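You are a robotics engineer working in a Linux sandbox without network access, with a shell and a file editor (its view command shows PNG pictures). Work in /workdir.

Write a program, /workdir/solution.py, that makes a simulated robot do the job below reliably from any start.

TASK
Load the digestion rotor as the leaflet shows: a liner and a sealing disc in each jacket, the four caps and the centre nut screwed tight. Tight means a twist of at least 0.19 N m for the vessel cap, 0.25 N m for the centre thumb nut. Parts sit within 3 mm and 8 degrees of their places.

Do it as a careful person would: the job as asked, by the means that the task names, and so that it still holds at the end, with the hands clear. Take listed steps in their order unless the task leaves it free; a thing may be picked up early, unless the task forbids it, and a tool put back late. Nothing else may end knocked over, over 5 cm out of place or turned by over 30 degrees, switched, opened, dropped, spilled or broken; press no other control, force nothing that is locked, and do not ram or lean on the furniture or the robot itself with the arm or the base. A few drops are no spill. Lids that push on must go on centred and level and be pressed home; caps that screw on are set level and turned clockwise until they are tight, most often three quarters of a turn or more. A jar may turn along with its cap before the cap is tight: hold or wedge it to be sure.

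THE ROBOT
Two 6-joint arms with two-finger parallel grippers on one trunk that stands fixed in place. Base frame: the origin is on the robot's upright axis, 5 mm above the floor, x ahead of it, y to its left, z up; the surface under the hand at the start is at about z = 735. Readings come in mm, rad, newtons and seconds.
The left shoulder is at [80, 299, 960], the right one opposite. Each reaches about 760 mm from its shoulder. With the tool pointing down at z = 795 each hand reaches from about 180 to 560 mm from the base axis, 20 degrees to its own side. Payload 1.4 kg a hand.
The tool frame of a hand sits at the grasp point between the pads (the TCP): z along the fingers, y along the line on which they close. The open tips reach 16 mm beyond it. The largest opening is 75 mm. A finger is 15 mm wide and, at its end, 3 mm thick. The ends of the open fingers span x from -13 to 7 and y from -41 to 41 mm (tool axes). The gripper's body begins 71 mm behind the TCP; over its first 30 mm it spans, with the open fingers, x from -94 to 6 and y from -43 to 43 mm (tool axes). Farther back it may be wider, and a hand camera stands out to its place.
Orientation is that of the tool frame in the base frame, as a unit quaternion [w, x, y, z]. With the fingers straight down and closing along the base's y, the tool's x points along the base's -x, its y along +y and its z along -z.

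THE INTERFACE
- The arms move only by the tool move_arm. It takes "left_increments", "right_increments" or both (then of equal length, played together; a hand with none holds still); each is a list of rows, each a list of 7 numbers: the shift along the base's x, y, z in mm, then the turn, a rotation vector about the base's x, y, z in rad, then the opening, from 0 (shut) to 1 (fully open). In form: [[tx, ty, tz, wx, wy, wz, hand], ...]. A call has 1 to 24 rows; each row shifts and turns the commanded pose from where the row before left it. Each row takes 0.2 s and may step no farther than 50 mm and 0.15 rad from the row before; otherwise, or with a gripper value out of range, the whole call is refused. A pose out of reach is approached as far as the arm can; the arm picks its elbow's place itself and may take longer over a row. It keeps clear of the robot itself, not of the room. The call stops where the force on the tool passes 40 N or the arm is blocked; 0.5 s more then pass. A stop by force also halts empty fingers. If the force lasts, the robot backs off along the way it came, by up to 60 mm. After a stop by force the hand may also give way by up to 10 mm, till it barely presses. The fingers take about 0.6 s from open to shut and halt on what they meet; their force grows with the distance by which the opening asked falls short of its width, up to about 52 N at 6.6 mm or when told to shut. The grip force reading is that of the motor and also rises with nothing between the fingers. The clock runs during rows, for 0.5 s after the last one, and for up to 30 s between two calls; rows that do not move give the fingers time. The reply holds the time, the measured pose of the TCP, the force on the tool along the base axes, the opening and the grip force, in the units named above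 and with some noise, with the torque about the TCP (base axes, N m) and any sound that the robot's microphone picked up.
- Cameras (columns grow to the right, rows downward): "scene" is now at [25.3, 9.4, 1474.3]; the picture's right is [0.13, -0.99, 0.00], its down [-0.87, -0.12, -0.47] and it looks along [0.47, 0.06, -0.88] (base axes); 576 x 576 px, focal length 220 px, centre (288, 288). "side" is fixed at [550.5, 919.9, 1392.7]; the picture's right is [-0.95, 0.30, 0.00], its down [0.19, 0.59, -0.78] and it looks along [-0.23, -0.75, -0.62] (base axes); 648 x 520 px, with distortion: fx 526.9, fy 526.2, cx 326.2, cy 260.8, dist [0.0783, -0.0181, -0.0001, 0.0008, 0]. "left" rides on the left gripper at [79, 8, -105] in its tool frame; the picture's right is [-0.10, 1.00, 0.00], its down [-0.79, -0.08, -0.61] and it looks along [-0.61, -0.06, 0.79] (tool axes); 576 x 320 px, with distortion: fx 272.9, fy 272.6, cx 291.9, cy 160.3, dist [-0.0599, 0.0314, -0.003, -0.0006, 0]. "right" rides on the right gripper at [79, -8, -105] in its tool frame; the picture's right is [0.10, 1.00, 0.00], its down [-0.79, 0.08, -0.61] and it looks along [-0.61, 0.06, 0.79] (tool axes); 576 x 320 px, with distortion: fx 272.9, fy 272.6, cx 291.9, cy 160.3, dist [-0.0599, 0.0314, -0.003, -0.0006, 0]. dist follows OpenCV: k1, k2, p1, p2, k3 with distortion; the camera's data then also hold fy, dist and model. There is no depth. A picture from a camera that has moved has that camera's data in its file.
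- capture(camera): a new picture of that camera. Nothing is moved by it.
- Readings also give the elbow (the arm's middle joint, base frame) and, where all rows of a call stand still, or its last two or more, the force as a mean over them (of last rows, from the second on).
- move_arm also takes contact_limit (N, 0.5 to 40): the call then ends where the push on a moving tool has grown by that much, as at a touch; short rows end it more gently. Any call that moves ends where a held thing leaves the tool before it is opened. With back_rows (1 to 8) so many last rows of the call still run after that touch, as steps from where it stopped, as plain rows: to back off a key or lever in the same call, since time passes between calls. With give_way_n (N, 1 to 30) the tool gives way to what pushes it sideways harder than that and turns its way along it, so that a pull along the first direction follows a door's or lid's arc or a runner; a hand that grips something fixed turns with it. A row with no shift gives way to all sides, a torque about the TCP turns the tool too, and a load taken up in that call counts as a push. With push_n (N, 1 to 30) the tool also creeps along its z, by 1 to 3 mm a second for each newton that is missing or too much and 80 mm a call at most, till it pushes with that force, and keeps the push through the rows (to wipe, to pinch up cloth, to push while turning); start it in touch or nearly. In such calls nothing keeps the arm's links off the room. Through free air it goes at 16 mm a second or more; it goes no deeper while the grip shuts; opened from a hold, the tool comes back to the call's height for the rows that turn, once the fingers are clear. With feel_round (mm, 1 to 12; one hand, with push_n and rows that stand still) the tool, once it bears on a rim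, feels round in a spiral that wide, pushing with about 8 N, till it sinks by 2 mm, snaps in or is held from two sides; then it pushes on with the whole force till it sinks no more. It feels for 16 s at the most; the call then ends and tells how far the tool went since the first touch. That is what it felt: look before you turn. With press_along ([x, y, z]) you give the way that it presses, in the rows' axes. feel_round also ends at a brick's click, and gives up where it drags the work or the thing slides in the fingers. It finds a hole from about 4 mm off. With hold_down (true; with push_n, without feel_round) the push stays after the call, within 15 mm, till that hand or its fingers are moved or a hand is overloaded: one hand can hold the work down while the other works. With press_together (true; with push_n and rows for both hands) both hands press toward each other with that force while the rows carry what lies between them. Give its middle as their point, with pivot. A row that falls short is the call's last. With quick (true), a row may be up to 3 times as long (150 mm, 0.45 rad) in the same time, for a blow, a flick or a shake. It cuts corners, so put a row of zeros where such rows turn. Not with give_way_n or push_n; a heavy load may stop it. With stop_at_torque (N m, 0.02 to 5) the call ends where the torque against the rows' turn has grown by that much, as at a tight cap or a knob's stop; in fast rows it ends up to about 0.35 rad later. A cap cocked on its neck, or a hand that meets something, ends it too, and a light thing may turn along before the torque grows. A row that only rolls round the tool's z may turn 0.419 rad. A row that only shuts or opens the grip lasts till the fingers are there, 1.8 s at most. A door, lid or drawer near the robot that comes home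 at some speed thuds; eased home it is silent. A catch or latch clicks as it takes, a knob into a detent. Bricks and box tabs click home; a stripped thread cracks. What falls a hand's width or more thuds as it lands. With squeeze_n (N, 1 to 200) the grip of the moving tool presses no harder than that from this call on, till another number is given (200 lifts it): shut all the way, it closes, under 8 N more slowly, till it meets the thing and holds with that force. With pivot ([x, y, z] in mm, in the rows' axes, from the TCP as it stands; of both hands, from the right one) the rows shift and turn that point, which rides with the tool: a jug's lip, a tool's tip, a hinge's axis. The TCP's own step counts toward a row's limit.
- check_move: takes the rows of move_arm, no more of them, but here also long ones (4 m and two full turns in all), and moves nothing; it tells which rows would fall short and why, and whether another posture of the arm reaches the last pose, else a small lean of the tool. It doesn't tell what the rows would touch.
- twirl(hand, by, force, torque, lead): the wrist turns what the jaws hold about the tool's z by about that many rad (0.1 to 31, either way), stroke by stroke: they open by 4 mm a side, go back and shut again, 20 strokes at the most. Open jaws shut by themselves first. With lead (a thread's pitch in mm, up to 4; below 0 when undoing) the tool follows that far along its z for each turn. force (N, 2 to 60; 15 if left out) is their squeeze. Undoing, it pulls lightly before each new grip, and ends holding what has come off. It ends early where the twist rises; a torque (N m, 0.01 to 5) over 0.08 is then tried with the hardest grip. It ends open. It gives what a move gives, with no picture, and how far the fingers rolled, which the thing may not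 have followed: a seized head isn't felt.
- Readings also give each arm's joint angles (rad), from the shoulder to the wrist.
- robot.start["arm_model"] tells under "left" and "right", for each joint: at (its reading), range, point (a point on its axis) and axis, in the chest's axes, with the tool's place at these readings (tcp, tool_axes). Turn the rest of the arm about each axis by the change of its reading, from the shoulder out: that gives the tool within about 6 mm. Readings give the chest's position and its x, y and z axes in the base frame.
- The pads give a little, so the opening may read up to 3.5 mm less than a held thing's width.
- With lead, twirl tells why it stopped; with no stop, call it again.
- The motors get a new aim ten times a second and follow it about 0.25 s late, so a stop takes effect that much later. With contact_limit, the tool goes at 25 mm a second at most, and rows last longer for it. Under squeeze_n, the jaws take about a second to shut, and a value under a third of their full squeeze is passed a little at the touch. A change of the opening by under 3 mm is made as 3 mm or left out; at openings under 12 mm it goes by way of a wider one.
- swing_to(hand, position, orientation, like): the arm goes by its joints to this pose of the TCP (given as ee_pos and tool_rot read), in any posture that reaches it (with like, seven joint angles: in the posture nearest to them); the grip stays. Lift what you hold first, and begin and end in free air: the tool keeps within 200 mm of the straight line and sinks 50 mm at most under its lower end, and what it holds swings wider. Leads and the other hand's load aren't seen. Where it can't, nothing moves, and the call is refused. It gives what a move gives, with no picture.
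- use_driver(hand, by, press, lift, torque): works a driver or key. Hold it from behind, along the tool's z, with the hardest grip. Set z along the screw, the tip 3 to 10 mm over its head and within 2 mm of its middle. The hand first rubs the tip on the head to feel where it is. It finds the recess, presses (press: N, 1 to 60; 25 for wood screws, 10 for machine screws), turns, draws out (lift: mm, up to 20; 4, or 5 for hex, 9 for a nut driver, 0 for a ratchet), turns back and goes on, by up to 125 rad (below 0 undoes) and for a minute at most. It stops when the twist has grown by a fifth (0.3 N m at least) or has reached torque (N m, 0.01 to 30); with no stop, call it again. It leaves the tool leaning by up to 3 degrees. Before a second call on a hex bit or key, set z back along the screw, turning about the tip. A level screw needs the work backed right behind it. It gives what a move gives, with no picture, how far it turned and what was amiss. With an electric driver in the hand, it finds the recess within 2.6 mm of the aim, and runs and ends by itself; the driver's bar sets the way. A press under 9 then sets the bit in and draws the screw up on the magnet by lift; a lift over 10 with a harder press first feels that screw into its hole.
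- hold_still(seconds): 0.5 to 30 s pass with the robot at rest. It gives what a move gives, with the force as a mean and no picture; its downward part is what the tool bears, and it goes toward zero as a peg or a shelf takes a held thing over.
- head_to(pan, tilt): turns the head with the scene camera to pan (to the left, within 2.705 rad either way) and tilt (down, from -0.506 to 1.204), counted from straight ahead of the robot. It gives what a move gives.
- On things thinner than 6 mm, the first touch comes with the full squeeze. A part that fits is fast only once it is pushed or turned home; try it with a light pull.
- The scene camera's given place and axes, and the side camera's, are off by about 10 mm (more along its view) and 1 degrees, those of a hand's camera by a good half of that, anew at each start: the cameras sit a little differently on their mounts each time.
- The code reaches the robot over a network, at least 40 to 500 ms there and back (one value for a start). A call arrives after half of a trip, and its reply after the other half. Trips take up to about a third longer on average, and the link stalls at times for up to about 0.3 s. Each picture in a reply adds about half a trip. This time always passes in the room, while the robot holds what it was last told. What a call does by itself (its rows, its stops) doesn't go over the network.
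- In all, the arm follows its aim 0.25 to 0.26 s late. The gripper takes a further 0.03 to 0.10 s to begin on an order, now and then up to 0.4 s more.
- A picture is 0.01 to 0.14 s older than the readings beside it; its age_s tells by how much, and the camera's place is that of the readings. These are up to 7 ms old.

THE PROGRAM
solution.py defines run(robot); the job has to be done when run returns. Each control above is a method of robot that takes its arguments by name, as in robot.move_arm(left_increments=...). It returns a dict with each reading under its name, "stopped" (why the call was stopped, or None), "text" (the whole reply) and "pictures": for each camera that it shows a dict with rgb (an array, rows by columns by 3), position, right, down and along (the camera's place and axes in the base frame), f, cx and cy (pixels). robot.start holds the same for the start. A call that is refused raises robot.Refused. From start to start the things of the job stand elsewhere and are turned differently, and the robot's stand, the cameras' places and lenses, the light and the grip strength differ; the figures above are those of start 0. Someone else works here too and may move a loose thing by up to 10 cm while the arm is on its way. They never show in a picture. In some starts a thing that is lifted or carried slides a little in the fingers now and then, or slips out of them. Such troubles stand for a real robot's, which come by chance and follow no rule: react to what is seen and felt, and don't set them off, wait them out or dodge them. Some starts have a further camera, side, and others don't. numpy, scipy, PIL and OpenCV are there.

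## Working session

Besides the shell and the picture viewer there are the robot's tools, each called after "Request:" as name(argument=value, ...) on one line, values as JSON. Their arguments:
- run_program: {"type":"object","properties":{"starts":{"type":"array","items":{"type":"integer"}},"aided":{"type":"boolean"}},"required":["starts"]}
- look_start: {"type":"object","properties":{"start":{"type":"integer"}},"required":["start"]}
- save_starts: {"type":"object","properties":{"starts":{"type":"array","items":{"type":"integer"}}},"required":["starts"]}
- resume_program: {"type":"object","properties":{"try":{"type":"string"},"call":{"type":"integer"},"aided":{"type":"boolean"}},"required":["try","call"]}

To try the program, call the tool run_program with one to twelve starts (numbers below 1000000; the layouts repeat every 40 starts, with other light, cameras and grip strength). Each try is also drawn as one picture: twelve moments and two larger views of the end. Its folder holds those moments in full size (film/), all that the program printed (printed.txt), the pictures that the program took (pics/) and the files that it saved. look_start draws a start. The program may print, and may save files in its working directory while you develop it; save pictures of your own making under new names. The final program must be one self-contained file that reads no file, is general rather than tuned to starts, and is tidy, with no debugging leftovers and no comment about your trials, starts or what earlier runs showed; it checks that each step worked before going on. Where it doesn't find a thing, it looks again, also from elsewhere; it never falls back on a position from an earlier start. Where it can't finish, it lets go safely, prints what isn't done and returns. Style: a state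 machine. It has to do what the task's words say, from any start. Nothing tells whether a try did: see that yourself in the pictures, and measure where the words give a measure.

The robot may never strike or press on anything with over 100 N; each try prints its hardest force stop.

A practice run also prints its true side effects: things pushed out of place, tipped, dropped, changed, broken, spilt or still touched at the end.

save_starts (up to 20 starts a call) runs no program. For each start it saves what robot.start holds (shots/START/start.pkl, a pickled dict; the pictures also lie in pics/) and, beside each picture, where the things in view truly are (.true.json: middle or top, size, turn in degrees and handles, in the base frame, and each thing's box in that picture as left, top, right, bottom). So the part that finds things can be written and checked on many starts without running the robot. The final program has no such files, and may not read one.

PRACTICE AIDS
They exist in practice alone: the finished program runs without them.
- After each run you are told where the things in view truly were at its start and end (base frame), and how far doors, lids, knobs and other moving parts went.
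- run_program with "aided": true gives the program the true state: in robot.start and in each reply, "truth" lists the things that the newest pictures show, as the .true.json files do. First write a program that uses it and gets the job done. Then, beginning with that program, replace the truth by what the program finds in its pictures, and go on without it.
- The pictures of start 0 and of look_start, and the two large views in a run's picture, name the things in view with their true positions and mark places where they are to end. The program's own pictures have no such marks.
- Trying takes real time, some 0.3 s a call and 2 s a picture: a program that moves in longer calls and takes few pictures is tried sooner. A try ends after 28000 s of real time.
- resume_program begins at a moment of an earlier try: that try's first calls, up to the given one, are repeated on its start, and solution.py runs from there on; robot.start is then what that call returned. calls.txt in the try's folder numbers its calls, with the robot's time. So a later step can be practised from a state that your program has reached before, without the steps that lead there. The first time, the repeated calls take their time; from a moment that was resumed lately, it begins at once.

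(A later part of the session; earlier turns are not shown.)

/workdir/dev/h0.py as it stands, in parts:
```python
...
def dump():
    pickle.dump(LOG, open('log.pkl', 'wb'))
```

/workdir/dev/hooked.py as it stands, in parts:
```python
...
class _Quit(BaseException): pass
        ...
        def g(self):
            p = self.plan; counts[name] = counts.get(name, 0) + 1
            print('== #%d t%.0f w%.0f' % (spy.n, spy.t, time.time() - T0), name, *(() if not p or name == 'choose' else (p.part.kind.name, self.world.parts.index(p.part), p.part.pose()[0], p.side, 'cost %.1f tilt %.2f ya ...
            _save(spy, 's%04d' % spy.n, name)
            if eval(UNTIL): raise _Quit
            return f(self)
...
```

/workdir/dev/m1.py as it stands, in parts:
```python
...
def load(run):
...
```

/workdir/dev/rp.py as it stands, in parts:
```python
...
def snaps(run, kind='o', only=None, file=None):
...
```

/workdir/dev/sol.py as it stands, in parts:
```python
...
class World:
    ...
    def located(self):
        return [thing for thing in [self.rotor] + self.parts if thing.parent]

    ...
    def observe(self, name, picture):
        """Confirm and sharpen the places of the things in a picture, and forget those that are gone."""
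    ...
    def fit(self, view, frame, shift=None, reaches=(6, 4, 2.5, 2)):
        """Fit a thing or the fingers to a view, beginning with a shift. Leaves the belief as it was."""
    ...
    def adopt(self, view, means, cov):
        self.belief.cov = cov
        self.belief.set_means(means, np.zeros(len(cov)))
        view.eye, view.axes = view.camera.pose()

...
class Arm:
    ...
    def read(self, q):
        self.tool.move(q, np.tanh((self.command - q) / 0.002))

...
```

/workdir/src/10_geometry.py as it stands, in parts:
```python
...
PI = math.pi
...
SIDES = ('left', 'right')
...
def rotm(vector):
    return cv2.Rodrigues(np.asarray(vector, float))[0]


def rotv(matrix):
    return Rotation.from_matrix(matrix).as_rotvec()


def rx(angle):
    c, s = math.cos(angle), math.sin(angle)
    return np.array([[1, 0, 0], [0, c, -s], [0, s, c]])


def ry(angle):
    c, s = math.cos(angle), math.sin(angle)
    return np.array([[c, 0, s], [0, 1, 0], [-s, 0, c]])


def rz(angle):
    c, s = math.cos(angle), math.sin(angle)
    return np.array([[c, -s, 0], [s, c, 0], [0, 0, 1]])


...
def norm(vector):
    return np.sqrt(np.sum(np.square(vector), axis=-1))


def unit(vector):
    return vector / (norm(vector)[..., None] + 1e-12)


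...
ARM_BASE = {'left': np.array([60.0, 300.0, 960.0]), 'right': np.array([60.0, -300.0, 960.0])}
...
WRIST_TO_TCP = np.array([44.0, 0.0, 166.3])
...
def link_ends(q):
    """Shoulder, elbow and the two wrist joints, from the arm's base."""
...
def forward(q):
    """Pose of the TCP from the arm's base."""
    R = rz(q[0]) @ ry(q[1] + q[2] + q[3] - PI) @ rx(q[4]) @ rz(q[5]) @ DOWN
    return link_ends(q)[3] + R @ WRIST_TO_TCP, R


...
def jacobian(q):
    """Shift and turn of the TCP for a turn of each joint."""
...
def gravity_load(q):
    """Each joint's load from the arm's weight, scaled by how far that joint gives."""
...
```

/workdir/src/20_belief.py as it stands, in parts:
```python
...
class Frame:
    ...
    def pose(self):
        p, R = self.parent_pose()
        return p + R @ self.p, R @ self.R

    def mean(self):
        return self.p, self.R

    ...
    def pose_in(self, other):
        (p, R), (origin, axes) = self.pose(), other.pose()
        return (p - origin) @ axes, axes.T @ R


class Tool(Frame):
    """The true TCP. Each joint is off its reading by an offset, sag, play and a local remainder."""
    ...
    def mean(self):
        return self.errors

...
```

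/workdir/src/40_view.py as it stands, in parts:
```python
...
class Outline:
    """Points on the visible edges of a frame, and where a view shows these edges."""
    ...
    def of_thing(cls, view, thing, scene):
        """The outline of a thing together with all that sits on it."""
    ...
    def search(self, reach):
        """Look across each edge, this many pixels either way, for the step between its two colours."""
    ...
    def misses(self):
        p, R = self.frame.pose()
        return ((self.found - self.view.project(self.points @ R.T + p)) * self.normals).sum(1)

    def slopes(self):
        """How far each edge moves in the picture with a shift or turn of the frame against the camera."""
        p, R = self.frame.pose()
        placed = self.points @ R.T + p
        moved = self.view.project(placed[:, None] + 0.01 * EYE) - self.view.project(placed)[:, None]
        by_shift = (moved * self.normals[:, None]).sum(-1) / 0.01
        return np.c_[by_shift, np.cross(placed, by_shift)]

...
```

```bash
cd /workdir/dev && cat > g11.py <<'EOF'
from rp import *
import re
for run in sys.argv[1:]:
    txt=open('/workdir/runs/%s/out.txt'%run).read()
    ns={int(m.group(1)) for m in re.finditer(r'#(\d+) look (?:left|right) [^\n]*rotor [^\n]* r\d',txt) if int(m.group(1))<640}
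    out=[]
    for n,j,(name,pic,a,k,tr) in snaps(run,'o',ns):
        W=j.world; T=W.tools[name]; B=W.belief
        if n<14: continue
        v=W.observe(name,pic)
        est=(T.errors.copy(),T.parent.mean(),W.cameras[name].mean(),W.rotor.pose())
        B.cov[:]=0; cam=W.cameras[name]; B.cov[cam.slot,cam.slot]=np.diag(np.square([10,10,10,.05,.05,.05]))
        c0=B.cov.copy()
        for _ in range(2):
            f=W.fit(v,W.rotor); W.adopt(v,f.means,c0.copy())
        o=Outline.of_thing(v,W.rotor,W.located()); o.search(2)
        w=o.trust/(1+(o.misses()/1.1)**2)**2; w=w/(0.45**2*(1+w.sum()/15))
        sl=o.slopes(); (rp_,rR)=W.rotor.pose()
        sl[:,3:]-=np.cross(rp_,sl[:,:3]); sl=np.c_[sl[:,:3]@rR,sl[:,3:]@rR]
        out.append(dict(n=n,side=name,q=T.q,play=T.play,pose=cam.pose_in(W.rotor),info=sl.T*w@sl,sup=f.support,cnt=f.count,est=est))
    pickle.dump(out,open('/tmp/cal_%s.pkl'%run,'wb'))
EOF
(python g11.py 047_start233 045_start222 047_start242 047_start57 & python g11.py 047_start244 047_start235 047_start234 047_start241; wait); cat > g12.py <<'EOF'
from rp import *
from scipy.optimize import least_squares
np.set_printoptions(precision=1,suppress=True,linewidth=220)
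def solve(D,extra,verbose=False):
    e=D[-1]['est']
    names={'off':(6,[.05]*6),'sag':(6,[1e-6,1.2e-3,1.5e-3,2.5e-3,3e-3,1e-6]),'play':(6,[1e-3]*6),'base':(6,[3,3,3,.006,.006,.003]),'mount':(6,[3,3,3,.012,.012,.012]),'rotor':(4,[20,20,20,.05])}
    names.update(extra)
    sig=np.concatenate([v[1] for v in names.values()]); sl={}; i=0
    for k,v in names.items(): sl[k]=slice(i,i+v[0]); i+=v[0]
    Ws=[]
    for d in D:
        J=jacobian(d['q']); p,R=forward(d['q']); rp_,rR=e[3]
        J=np.vstack([rR.T@(J[:3]+np.cross(J[3:].T,rp_-p-ARM_BASE[d['side']]).T),rR.T@J[3:]])
        C=np.linalg.inv(d['info']+1e-6*np.eye(6))+J@np.diag(Tool.SIGMA[3]**2)@J.T+np.diag([.5,.5,.1,0,0,.004])**2
        Ws.append(np.linalg.inv(np.linalg.cholesky(C)))
    def res(x,raw=False):
        x=x*sig; g=lambda k:x[sl[k]] if k in sl else np.zeros(6)
        out=[]
        for d,Wm in zip(D,Ws):
            q=d['q']
            qq=q+g('off')+(Tool.USUAL[1]+g('sag'))*gravity_load(q)+(Tool.USUAL[2]+g('play'))*d['play']+g('gain')*(q-[0,.7,1.3,.8,0,0])+g('sin')*np.sin(2*q)+g('cos')*np.cos(2*q)
            p,R=forward(qq)
            if 'len' in sl:
                ends=np.vstack([link_ends(qq),p]); p=p+unit(np.diff(ends,axis=0)).T@g('len')
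            b=g('base'); Rb=rotm(b[3:]); p,R=ARM_BASE[d['side']]+b[:3]+Rb@p,Rb@R
            m=g('mount'); cp,cR=p+R@(e[2][0]+m[:3]),R@rotm(m[3:])@e[2][1]
            r=g('rotor'); rp_,rR=e[3][0]+r[:3],rz(r[3])@e[3][1]
            cp,cR=(cp-rp_)@rR,rR.T@cR
            dR=d['pose'][1]@cR.T; t=np.r_[d['pose'][0]-dR@cp,rotv(dR)]
            out.append(t if raw else Wm@t)
        return np.array(out) if raw else np.r_[np.ravel(out),x/sig]
    s=least_squares(res,np.zeros(len(sig)),loss='soft_l1',f_scale=3,max_nfev=12)
    r=s.fun[:6*len(D)].reshape(-1,6)
    print('   ',list(extra),'cost %.0f'%s.cost,'rms %.2f'%np.sqrt((r**2).mean()),'worst',np.sort(norm(r))[-3:],*['%s %s'%(k,(s.x*sig)[sl[k]]*(1 if k=='len' else 1e3)) for k in ['off','sag']+list(extra)])
for run in sys.argv[1:]:
    A=pickle.load(open('/tmp/cal_%s.pkl'%run,'rb'))
    for side in SIDES:
        D=[d for d in A if d['side']==side and d['sup']>0.65 and d['cnt']>60]
        print(run,side,len(D),'filter',D[-1]['est'][0][0]*1e3,'min elbow',min(d['q'][2] for d in D).round(2))
        for extra in ({},{'gain':(6,[.02]*6)},{'len':(4,[3]*4)}): solve(D,extra)
EOF
(python g12.py 047_start233 045_start222 > /tmp/a1 & python g12.py 047_start244 047_start235 > /tmp/a2; wait); cat /tmp/a1 /tmp/a2
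```

```text
047_start233 left 37 filter [ -5.3   0.5  15.  -49.9 -37.9  18.1] min elbow 0.7
    [] cost 56 rms 0.69 worst [2.8 2.9 3.5] off [ -6.1   1.6  -2.  -42.  -34.7  15.9] sag [-0.  -0.  -0.6 -0.9 -0.6  0. ]
    ['gain'] cost 54 rms 0.68 worst [2.8 2.9 3.1] off [ -3.5  -0.4   5.3 -40.4 -35.6  15.5] sag [-0.  -0.7 -0.4 -1.5 -0.3  0. ] gain [ 4.1  6.9 -2.6 -4.8  3.6  0.6]
    ['len'] cost 54 rms 0.68 worst [2.7 2.9 3.4] off [ -6.6  -0.   -2.7 -39.4 -34.5  16. ] sag [ 0.  -0.  -0.4 -1.  -0.7 -0. ] len [ 0.4 -0.1  1.5 -3.4]
047_start233 right 92 filter [ -6.5  -8.9  -5.9  93.  -15.7   9.7] min elbow 0.41
    [] cost 1059 rms 2.32 worst [13.2 14.6 16.9] off [-15.3  21.8 -67.1 118.9  -7.7  -0.6] sag [-0.  -0.5  1.5 -2.8 -0.2  0. ]
    ['gain'] cost 1026 rms 2.26 worst [12.3 13.5 15.7] off [-12.   48.6 -54.6  99.3  -2.7   1.1] sag [ 0.  -1.6 -0.  -0.1 -5.2 -0. ] gain [-10.3  -5.4  -6.7   7.7 -19.7  -2.7]
    ['len'] cost 1018 rms 2.23 worst [11.9 13.1 15.2] off [-15.6  22.  -48.1 105.3  -5.3  -0.5] sag [-0.   0.1 -0.5 -3.1 -0.  -0. ] len [-5.5 -1.  -1.2 -4.3]
045_start222 left 39 filter [ -7.2  17.7   3.4 -10.5 -34.7 -73.6] min elbow 0.65
    [] cost 67 rms 0.75 worst [2.9 3.4 4.6] off [ -6.9   8.7   3.8 -11.5 -32.6 -70.8] sag [ 0.   0.1 -0.5  0.2  0.7 -0. ]
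    ['gain'] cost 62 rms 0.72 worst [2.7 3.4 4.7] off [ -9.4   2.9 -16.7  -2.5 -33.5 -68.6] sag [ 0.   0.7  0.9 -0.9  0.1 -0. ] gain [-3.8  2.7  6.9 -1.1  3.6 -2.7]
    ['len'] cost 64 rms 0.73 worst [2.9 3.3 4.9] off [ -7.7  11.   -0.2  -3.2 -33.3 -69.7] sag [ 0.  -0.2 -0.7 -0.5  1.1  0. ] len [ 1.8 -1.  -2.5  1.1]
045_start222 right 82 filter [-21.9   4.2  -2.4  93.8   3.2  61.4] min elbow 0.75
    [] cost 487 rms 1.51 worst [6.9 7.2 7.4] off [-16.7  53.8 -56.2 103.8   5.7  56.4] sag [ 0.  -1.1  2.5  0.1  0.9 -0. ]
    ['gain'] cost 464 rms 1.46 worst [6.4 6.6 6.8] off [-11.9  45.3 -69.3 100.4   6.8  57.3] sag [-0.   0.4  2.3  2.2  0.5  0. ] gain [-12.2 -10.4   8.5  16.2   0.3  -1.8]
    ['len'] cost 390 rms 1.32 worst [5.5 5.7 6.1] off [-18.1  51.4 -37.7  90.6   5.7  58.9] sag [-0.  -0.5  0.5 -1.4  1.1  0. ] len [-6.2  0.6 -9.2  1.6]
047_start244 left 56 filter [-11.3   0.4   1.2 -54.2 -43.8 -27.1] min elbow 0.61
    [] cost 132 rms 0.95 worst [4.5 7.4 8.8] off [-13.4   1.9 -10.  -50.6 -44.5 -27.1] sag [-0.   0.  -0.  -0.2 -4.  -0. ]
    ['gain'] cost 123 rms 0.92 worst [4.6 6.9 8.4] off [ -9.6  -2.6  -1.5 -46.9 -44.6 -28.9] sag [ 0.  -0.3  0.2 -0.9  0.5 -0. ] gain [ 8.   5.2 -2.6 -5.7  6.9  2.9]
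    ['len'] cost 126 rms 0.92 worst [4.2 7.2 8.6] off [-13.1   0.3 -12.8 -47.8 -45.1 -28. ] sag [-0.  -0.1  0.7  0.3 -3.7  0. ] len [ 2.1  0.2  1.8 -0.9]
047_start244 right 68 filter [-20.9   3.2 -19.8 117.1 -18.2  28.7] min elbow 0.34
    [] cost 592 rms 1.87 worst [ 8.8  9.3 11.2] off [-13.9  59.4 -89.1 151.2 -23.1  11.5] sag [-0.  -1.8  0.4  2.6 -0.2 -0. ]
    ['gain'] cost 408 rms 1.46 worst [5.7 6.3 6.4] off [  2.   44.3 -90.7 103.6 -17.5  12.1] sag [-0.   2.  -2.  13.  -0.2 -0. ] gain [-36.5 -25.   26.1  67.9   3.6  -3.5]
    ['len'] cost 412 rms 1.51 worst [ 6.4  8.8 10.2] off [-14.6  43.1 -44.8 103.9 -20.8  15.1] sag [-0.  -0.1 -0.8  0.3  0.6  0. ] len [-12.3   3.1 -11.    2.6]
047_start235 left 16 filter [ -8.5   5.1  12.4   2.8 -21.  -29.9] min elbow 0.55
    [] cost 13 rms 0.46 worst [1.4 1.4 1.5] off [ -9.6   2.2  -2.8   1.8 -12.4 -28.4] sag [-0.  -0.1  0.1  0.9 -0.1  0. ]
    ['gain'] cost 12 rms 0.45 worst [1.4 1.4 1.5] off [ -7.8 -10.6  -4.5  10.5 -12.6 -28.8] sag [-0.   0.4  0.2  0.4 -0.1 -0. ] gain [ 3.2  2.1 -1.2 -8.3  0.8  1. ]
    ['len'] cost 13 rms 0.46 worst [1.3 1.4 1.5] off [ -9.5   2.9  -5.    4.6 -11.8 -28.3] sag [ 0.  -0.1  0.1  0.7 -0.1 -0. ] len [ 0.8 -0.2 -0.3 -0.1]
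047_start235 right 106 filter [-21.8  18.8 -45.2 153.5  -1.  -38.5] min elbow 0.63
    [] cost 856 rms 1.80 worst [ 7.8  8.6 10.5] off [-14.2  48.5 -93.5 184.6   1.4 -46. ] sag [ 0.  -0.7  1.8 -2.1  2.3 -0. ]
    ['gain'] cost 676 rms 1.56 worst [6.7 7.  8. ] off [ -6.8  78.9 -79.7 147.5   5.7 -46.4] sag [ 0.  -1.2 -0.3  2.  -0.1 -0. ] gain [-29.3 -16.6  -5.6  21.8  -4.8  -3. ]
    ['len'] cost 539 rms 1.35 worst [5.7 5.7 6.4] off [-15.2  50.1 -55.1 148.3   2.2 -43.5] sag [ 0.   0.2 -0.9 -3.7  2.7 -0. ] len [-12.4  -1.4 -10.    0.4]
```

```bash
cd /workdir/dev && python - <<'EOF'
s=open('g12.py').read()
s=s.replace("""            p,R=forward(qq)
""","""            qq=qq+g('lash')*np.tanh(gravity_load(q)/0.3)
            p,R=forward(qq)
            if 'flange' in sl:
                f=g('flange'); w=p-R@WRIST_TO_TCP; R=R@rotm(f[3:]); p=w+R@(WRIST_TO_TCP+f[:3])
            for key,idx in (('j2',0),('j3',1),('j4',2),('j5',3),('j6',4)):
                if key in sl:
                    f=g(key); piv=link_ends(qq)[min(idx,3)]; A=rz(qq[0])@ry(qq[1:1+min(idx,3)].sum()-PI*(idx>=3))@rx(qq[4]*(idx==4))
                    dR=rotm(A@f[3:]); p=piv+A@f[:3]+dR@(p-piv); R=dR@R
""")
s=s.replace("(1 if k=='len' else 1e3)","(1 if k=='len' else np.array([1,1,1,1e3,1e3,1e3]) if k[0] in 'jf' else 1e3)")
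s=s.replace("['off','sag']+","['off']+")
s=s.replace("for side in SIDES:","for side in SIDES[1:]:")
s=s.replace("({},{'gain':(6,[.02]*6)},{'len':(4,[3]*4)})","[{'lash':(6,[.02]*6)},{'sin':(6,[.02]*6),'cos':(6,[.02]*6)}]+[{k:(6,[15,15,15,.05,.05,.05])} for k in ('j2','j3','j4','j5','j6','flange')]")
open('g13.py','w').write(s)
EOF
(python g13.py 047_start233 045_start222 > /tmp/a1 & python g13.py 047_start244 047_start235 > /tmp/a2; wait); cat /tmp/a1 /tmp/a2
```

```text
047_start233 right 92 filter [ -6.5  -8.9  -5.9  93.  -15.7   9.7] min elbow 0.41
    ['lash'] cost 1047 rms 2.29 worst [12.6 14.1 16.6] off [-15.   24.5 -55.7 117.3  -7.3  -0.9] lash [-0.   3.9 -8.4  6.3  9.   0. ]
    ['sin', 'cos'] cost 963 rms 2.15 worst [10.8 11.6 16.5] off [-41.8  48.7 -60.5  84.    3.2   0. ] sin [ 29.5  -6.5   1.4   2.9 -13.    0.4] cos [ 22.    8.8   5.1  -7.2 -13.9   4.2]
    ['j2'] cost 1018 rms 2.23 worst [11.2 12.2 15. ] off [ -4.1  21.1 -69.7 106.8  -3.7  -7.2] j2 [-4.3 -8.3 -3.  -1.9 21.1 -2.3]
    ['j3'] cost 695 rms 1.73 worst [8.4 9.4 9.4] off [-35.5  11.8  -8.9 110.1  25.9  17.3] j3 [  7.2  15.7  -4.8 -22.8  -9.  -26.4]
    ['j4'] cost 914 rms 2.09 worst [ 9.6 10.9 14.6] off [ -1.4  22.6 -10.2  29.3 -11.6   2.2] j4 [-13.8 -10.1  -4.5  14.3  29.3  13.3]
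    ['j5'] cost 1007 rms 2.22 worst [11.5 12.5 14.8] off [ -4.3  44.3 -59.1  51.5  -0.6 -22.1] j5 [-3.8 -9.6  3.  -0.6 47.8 14.4]
    ['j6'] cost 1046 rms 2.30 worst [12.6 14.3 16.7] off [-16.2  21.4 -65.  118.5  -5.2   1. ] j6 [-0.2  1.8  8.2 -5.2  2.8  1. ]
    ['flange'] cost 1053 rms 2.32 worst [13.2 14.6 16.8] off [-15.1  20.2 -67.4 120.5  -7.7  -2.7] flange [-3.5 -2.3 -8.9 14.  -5.8  2.7]
045_start222 right 82 filter [-21.9   4.2  -2.4  93.8   3.2  61.4] min elbow 0.75
    ['lash'] cost 480 rms 1.49 worst [6.6 6.9 7.2] off [-16.5  48.4 -46.6 100.7   5.2  55.3] lash [ 0.   7.4 -7.2  3.6  3.3  0. ]
    ['sin', 'cos'] cost 341 rms 1.20 worst [4.9 5.4 6.1] off [-17.9  46.3 -76.1  89.2   0.7  57.3] sin [ -1.9   6.9 -11.9   6.3  -1.5   0.1] cos [  6.6  11.4  15.8 -20.6   2.4   0.9]
    ['j2'] cost 470 rms 1.47 worst [6.5 6.8 6.9] off [-10.2  32.5 -68.7 104.2   5.6  57.5] j2 [ -6.4   0.9  -0.2   1.2  32.5 -10.4]
    ['j3'] cost 461 rms 1.45 worst [6.1 6.4 6.5] off [-18.7  15.5  -6.4  92.3   4.9  55.2] j3 [ 7.6  0.7 -5.1 -1.2 -6.4  4.2]
    ['j4'] cost 480 rms 1.50 worst [6.7 6.9 7.2] off [-17.   54.5  -4.9  28.7   6.1  58.6] j4 [-11.4   0.5  -4.6   2.9  28.7   0.4]
    ['j5'] cost 416 rms 1.39 worst [6.3 6.7 7. ] off [-16.   68.2 -51.8  53.7   1.4  61.1] j5 [-4.8 -2.1  8.7  1.4 49.1 -3.9]
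    ['j6'] cost 466 rms 1.47 worst [6.7 7.  7.3] off [-15.9  58.9 -52.5 108.2   1.3  28.9] j6 [-2.2 -0.7 -1.5  1.3 -8.9 28.9]
    ['flange'] cost 486 rms 1.51 worst [6.9 7.1 7.4] off [-16.8  54.2 -56.3 103.7   5.8  29.2] flange [  1.9   0.6   3.1   0.4   0.7 -29.2]
047_start244 right 68 filter [-20.9   3.2 -19.8 117.1 -18.2  28.7] min elbow 0.34
    ['lash'] cost 506 rms 1.71 worst [ 8.1  8.5 10.5] off [-14.8  64.6 -69.  139.8 -23.    8.6] lash [  0.    9.6 -10.2  22.9  13.7   0. ]
    ['sin', 'cos'] cost 320 rms 1.29 worst [4.8 5.4 6.9] off [  -4.2   44.1 -106.6  102.6  -22.6    9.1] sin [-17.4  25.4 -19.2   5.5   1.   -3.6] cos [ 10.1  12.8  10.1 -34.7   1.3   7.7]
    ['j2'] cost 538 rms 1.78 worst [ 8.9 10.4 12.6] off [ -12.9   33.8 -100.4  151.6  -14.4   16.8] j2 [-14.9   8.   -2.8 -12.6  33.8 -14.6]
    ['j3'] cost 453 rms 1.63 worst [ 9.5  9.8 11.1] off [-30.3  15.2  -5.4 105.6 -17.7  15. ] j3 [  7.1  16.4 -13.6  -2.4  -5.4   4.9]
    ['j4'] cost 533 rms 1.78 worst [ 8.9  9.2 10.9] off [-20.1  57.8 -18.9  35.6 -16.1  19.2] j4 [-20.5   8.8  -3.8  15.7  35.6  -9.7]
    ['j5'] cost 501 rms 1.67 worst [ 6.7  8.2 10.8] off [ -9.1  52.4 -90.   80.  -11.8  22.1] j5 [ -0.6  -9.3  13.3 -11.8  79.4  -8.5]
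    ['j6'] cost 562 rms 1.82 worst [ 8.9  9.9 11.4] off [-16.7  51.  -89.8 162.6 -10.4   6.4] j6 [  4.2   1.9  -9.1 -10.4  -6.9   6.4]
    ['flange'] cost 590 rms 1.87 worst [ 8.8  9.3 11.2] off [-14.   60.1 -88.9 150.8 -22.9   6.5] flange [ 2.7  0.9  5.6  2.   1.  -6.5]
047_start235 right 106 filter [-21.8  18.8 -45.2 153.5  -1.  -38.5] min elbow 0.63
    ['lash'] cost 839 rms 1.77 worst [ 7.7  8.8 10.5] off [-14.   45.4 -80.  181.4   1.6 -46.7] lash [ -0.    7.  -11.5   7.2   1.9   0. ]
    ['sin', 'cos'] cost 525 rms 1.34 worst [6.3 6.8 7.2] off [-10.1  67.3 -82.8 132.7  -5.5 -49.4] sin [-16.8  -5.9  -2.    4.5   0.7   4.9] cos [  8.6  19.5  13.  -19.6   5.7   8. ]
    ['j2'] cost 716 rms 1.60 worst [6.4 6.8 7.6] off [ -12.    41.8 -126.7  180.3    8.   -41.1] j2 [-15.2   4.3  -2.9  -7.2  41.8 -12.9]
    ['j3'] cost 567 rms 1.42 worst [6.2 7.3 8. ] off [-18.4   6.1 -13.5 138.2  -3.5 -51.7] j3 [  6.7   1.8 -13.9   1.  -13.5  13.9]
    ['j4'] cost 759 rms 1.68 worst [7.6 7.6 7.7] off [-17.4  50.1  -2.8  54.3  12.  -42.6] j4 [-18.7   3.9 -10.5  12.1  54.3 -11.4]
    ['j5'] cost 761 rms 1.68 worst [7.6 8.3 9.6] off [-13.5  68.8 -90.2  97.7  -2.7 -35.4] j5 [-6.5 -2.6 11.2 -2.7 89.1 -9.3]
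    ['j6'] cost 841 rms 1.78 worst [7.1 9.6 9.8] off [-13.   53.  -91.8 185.4  -0.6 -23.8] j6 [ -2.5  -1.1  -2.   -0.6  -5.7 -23.7]
    ['flange'] cost 855 rms 1.80 worst [ 7.8  8.7 10.5] off [-14.3  48.7 -93.2 184.3   1.5 -22.9] flange [ 2.5  1.   4.2  4.  -1.2 22.9]
```

```bash
cd /workdir/dev && python - <<'EOF'
s=open('g12.py').read()
s=s.replace("out.append(t if raw else Wm@t)","""out.append(np.r_[(rR@(t[:3]+np.cross(t[3:],(p-rp_)@rR)))@rz(q[0]),1e3*(rR@t[3:])@rz(q[0])] if raw else Wm@t*(q[2]>1.0))""")
s=s.replace("for run in sys.argv","""    raw=res(s.x,True); last=None
    for i in np.argsort([d['q'][2] for d in D]):
        d=D[i]
        if last is not None and norm(d['q']-last)<0.15: continue
        last=d['q']; print('%4d'%d['n'],np.array2string(d['q'],precision=2,floatmode='fixed',sign=' '),'%.2f'%d['sup'],np.rint(raw[i]).astype(int))
for run in sys.argv""")
s=s.replace("for side in SIDES:","for side in SIDES[1:]:").replace("[.05]*6","[.012]*3+[.05]*3")
s=s.replace("({},{'gain':(6,[.02]*6)},{'len':(4,[3]*4)})","[{}]")
open('g14.py','w').write(s)
EOF
python g14.py 047_start233 | head -40; python g14.py 047_start244 | head -30
```

```text
047_start233 right 92 filter [ -6.5  -8.9  -5.9  93.  -15.7   9.7] min elbow 0.41
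    [] cost 108 rms 0.63 worst [3.3 3.6 6.4] off [ -5.1   1.4  -0.8  70.7 -14.3  16. ] sag [-0.   0.1 -0.5  0.8  1.5 -0. ]
 106 [ 0.46  1.17  0.41  1.23 -0.28 -0.82] 0.87 [-11  16  -2  13  21  17]
 353 [ 0.25  1.26  0.55  0.71  0.51  0.65] 0.71 [-12  14  -4   9  14  11]
 121 [ 0.44  1.11  0.56  1.10 -0.28 -0.83] 0.78 [-9 10 -3 11 26  7]
 606 [ 0.46  1.09  0.61  0.89  0.41  0.62] 0.68 [-9 12 -1  9  7 37]
 131 [ 0.45  1.08  0.63  1.07 -0.28 -0.83] 0.80 [-7 11 -2  9 19 11]
 600 [ 0.46  1.07  0.63  0.88  0.41  0.62] 0.66 [-8 11  0  7  8 34]
 251 [ 0.38  0.89  0.68  1.05  0.28  0.48] 0.90 [-6  6 -1  6  8 13]
 564 [ 0.47  1.01  0.73  0.82  0.40  0.60] 0.74 [ -6  10   0 -11  17  35]
  53 [ 0.95  0.92  0.74  1.10  0.02 -0.05] 0.94 [ 1 -2  0  3  8 -2]
 256 [ 0.38  0.90  0.74  0.99  0.26  0.48] 0.85 [-4  6 -1  6  6 13]
 549 [ 0.54  0.93  0.79  0.76  0.02 -0.03] 0.72 [ -4   5   1   5 -15  37]
 561 [ 0.53  0.90  0.87  0.70  0.09  0.09] 0.74 [  0   2  -1   8 -11  24]
 487 [ 0.26  0.96  0.92  1.36  0.92  1.78] 0.70 [-2  3  1  6 20  7]
 448 [ 0.39  0.84  0.95  0.83  0.28  0.46] 0.88 [ 0  1  1 -5 -1  4]
 493 [ 0.26  0.94  0.96  1.33  0.92  1.78] 0.75 [-1  2  1  7 20 -5]
 271 [ 0.38  0.84  0.99  0.77  0.28  0.47] 0.85 [-1  2 -1  4  3 -1]
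 196 [ 0.48  0.57  1.21  0.89  0.10  0.15] 0.88 [-1  1  0 -4 -8  4]
 359 [ 0.31  0.71  1.27  0.47  0.41  0.48] 0.87 [ 0  0  0 -2  0 -1]
 200 [ 0.48  0.58  1.28  0.82  0.10  0.15] 0.87 [-1  0  1 -2 -5  2]
 476 [ 0.49  0.60  1.32  0.77  0.04  0.01] 0.85 [-1  0  0  1 -6 -2]
 281 [ 0.49  0.60  1.35  0.73  0.09  0.15] 0.88 [-1  0  0  0 -5 -1]
 361 [ 0.34  0.67  1.36  0.44  0.39  0.45] 0.86 [ 0  0  0 -2  1 -1]
 300 [ 0.48  0.59  1.36  0.71  0.10  0.15] 0.89 [-1  2 -1  0 -7  3]
 388 [ 0.35  0.69  1.38  0.38  0.39  0.44] 0.78 [ 0 -1  0  0 -1 -3]
 206 [ 0.48  0.59  1.41  0.65  0.12  0.15] 0.89 [-1  1  0  1 -9  1]
 423 [ 0.35  0.68  1.41  0.36  0.39  0.44] 0.78 [0 0 0 0 1 1]
 289 [ 0.49  0.60  1.41  0.65  0.10  0.15] 0.89 [-1  0  0  1 -6 -2]
 401 [ 0.35  0.67  1.41  0.36  0.39  0.44] 0.76 [ 0  0  0 -1  1  2]
 294 [ 0.48  0.60  1.42  0.65  0.10  0.15] 0.90 [ 0  1  0  1 -6  0]
  65 [ 0.47  0.53  1.57  0.51  0.17  0.25] 0.90 [1 1 0 1 4 2]
 188 [ 0.83  0.41  1.76  0.49  0.01 -0.06] 0.90 [ 0  0  0 -4  1 -3]
  99 [ 0.63  0.37  1.81  0.55  0.23  0.50] 0.86 [ 1 -2  1  2  6 -1]
 190 [ 0.84  0.47  1.85  0.34  0.01 -0.06] 0.90 [ 0  0  1 -2  5 -4]
 441 [ 0.90  0.49  1.88  0.37 -0.36 -0.84] 0.90 [ 0  0  0 -2  6 -4]
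 101 [ 0.64  0.44  1.90  0.39  0.23  0.50] 0.84 [ 0  0  1  3  4 -1]
 245 [ 0.82  0.32  1.92  0.32  0.02 -0.05] 0.91 [ 0 -1 -1 -2  0 -3]
 443 [ 0.91  0.57  1.94  0.23 -0.36 -0.85] 0.93 [ 0 -1  0  0  8 -1]
 247 [ 0.83  0.40  2.00  0.16  0.02 -0.05] 0.87 [ 1  0  1  3  4 -2]
047_start244 right 68 filter [-20.9   3.2 -19.8 117.1 -18.2  28.7] min elbow 0.34
    [] cost 87 rms 0.65 worst [3.2 3.3 5.4] off [ -2.7  -1.8 -14.9 112.  -17.8  28.2] sag [-0.  -0.3  0.7 -1.5  5.6  0. ]
 635 [ 0.53  1.20  0.34  1.40 -0.01 -0.42] 0.74 [-17   2   3   7   9 -11]
 629 [ 0.53  1.11  0.51  1.32 -0.01 -0.42] 0.73 [-14   1   2   9   6  -8]
 573 [ 0.63  1.07  0.63  1.06  0.32  0.76] 0.77 [-13   3   1   2  11  -4]
 514 [ 0.66  0.96  0.68  1.02  0.13  0.23] 0.79 [-11   1   1  14   4 -22]
 584 [ 0.63  1.05  0.68  1.03  0.32  0.76] 0.75 [-12   4   1   4  11   0]
 624 [ 0.51  0.95  0.70  1.34 -0.08 -1.16] 0.71 [-8  0  2  2  7 -3]
 525 [ 0.63  1.01  0.71  1.02  0.32  0.75] 0.73 [-11   2   1   3  11  -7]
 499 [ 0.66  0.89  0.76  1.00  0.13  0.22] 0.83 [-8  2  1  5 16 -7]
 516 [ 0.67  0.91  0.80  0.91  0.03 -0.02] 0.84 [ -6   1   0   3  11 -11]
 259 [ 0.58  0.80  0.83  1.22 -0.21 -0.96] 0.90 [-4  0  0  0  2 -9]
 596 [ 0.68  0.90  0.85  0.89 -0.00 -0.09] 0.76 [-5  1  0  9 11 -1]
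 300 [ 0.66  0.88  0.87  0.88  0.14  0.22] 0.84 [-6  0  1  3  8 -5]
 590 [ 0.67  0.93  0.91  0.80  0.02 -0.02] 0.72 [-5  1  0  4  4 -8]
 263 [ 0.57  0.79  0.92  1.14 -0.21 -0.96] 0.84 [-2  0  0 -1  3 -5]
 303 [ 0.66  0.89  0.94  0.80  0.13  0.22] 0.80 [-5  0  0  6  6 -1]
 139 [ 0.55  0.86  0.97  1.07 -0.13 -0.92] 0.73 [-3  0  0  0  5 -8]
 271 [ 0.58  0.77  1.10  0.98 -0.22 -0.96] 0.87 [ 0 -1  0  0  2 -5]
 606 [ 0.60  0.69  1.12  0.96 -0.26 -0.83] 0.76 [ 1 -1 -1  7 -6  2]
 448 [ 0.46  0.76  1.27  1.25  0.82  1.86] 0.84 [ 0 -1  0  4 -2  0]
 433 [ 0.68  0.37  1.62  0.65  0.02 -0.04] 0.85 [-1  0  0 -4 -5  4]
 283 [ 0.68  0.39  1.74  0.49  0.03 -0.04] 0.92 [-1  0  0  0 -7 -5]
  36 [ 0.67  0.34  1.89  0.33  0.07  0.06] 0.90 [ 1  0  0 -3  8 -3]
 133 [ 0.70  0.27  1.95  0.62 -0.04 -0.44] 0.93 [ 2  0  1  0  1 -1]
 135 [ 0.70  0.34  2.04  0.46 -0.05 -0.44] 0.91 [ 1  0  0  1  0 -3]
 252 [ 0.89  0.18  2.07  0.48  0.04  0.01] 0.93 [-1  0 -1 -4 -4 -1]
 254 [ 0.90  0.27  2.16  0.31  0.04  0.00] 0.92 [ 0  0  0 -1  0 -3]
 445 [ 0.68  0.10  2.19 -0.05  0.02 -0.04] 0.82 [ 0 -1  0  4  3  8]
 131 [ 0.74 -0.14  2.22  0.64  0.01 -0.10] 0.95 [ 1  0  1 -1  2 -1]
```

```bash
cd /workdir && ls && wc -l src/*.py && cat build.sh && ls runs | tail -20
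```

```text
build.sh
dev
mont.py
pics
runs
shots
solution.py
src
start0
tools_sum.py
v
   229 src/10_geometry.py
   135 src/20_belief.py
   145 src/30_things.py
   288 src/40_view.py
   466 src/50_world.py
   356 src/60_plan.py
   155 src/70_arm.py
   654 src/80_job.py
  2428 total
#!/bin/bash
# [T=dev/test file] ./build.sh [UNTIL expr] [RESUME tuple]
cd /workdir
cat src/*.py > dev/sol.py
( echo "import os; os.environ['OMP_NUM_THREADS']='1'; os.environ['OPENBLAS_NUM_THREADS']='1'"; cat dev/sol.py dev/dbg.py $T; echo "UNTIL='''${1:-False}'''"; echo "RESUME=${2:-None}"; echo "SNAP=True"; cat dev/hook.py ) > solution.py
[ -z "$T" ] && cp solution.py dev/hooked.py
true
046_start226
046_start227
046_start228
046_start229
046_start230
046_start231
046_start232
046_start57
047_start137
047_start177
047_start233
047_start234
047_start235
047_start236
047_start241
047_start242
047_start243
047_start244
047_start257
047_start57
```

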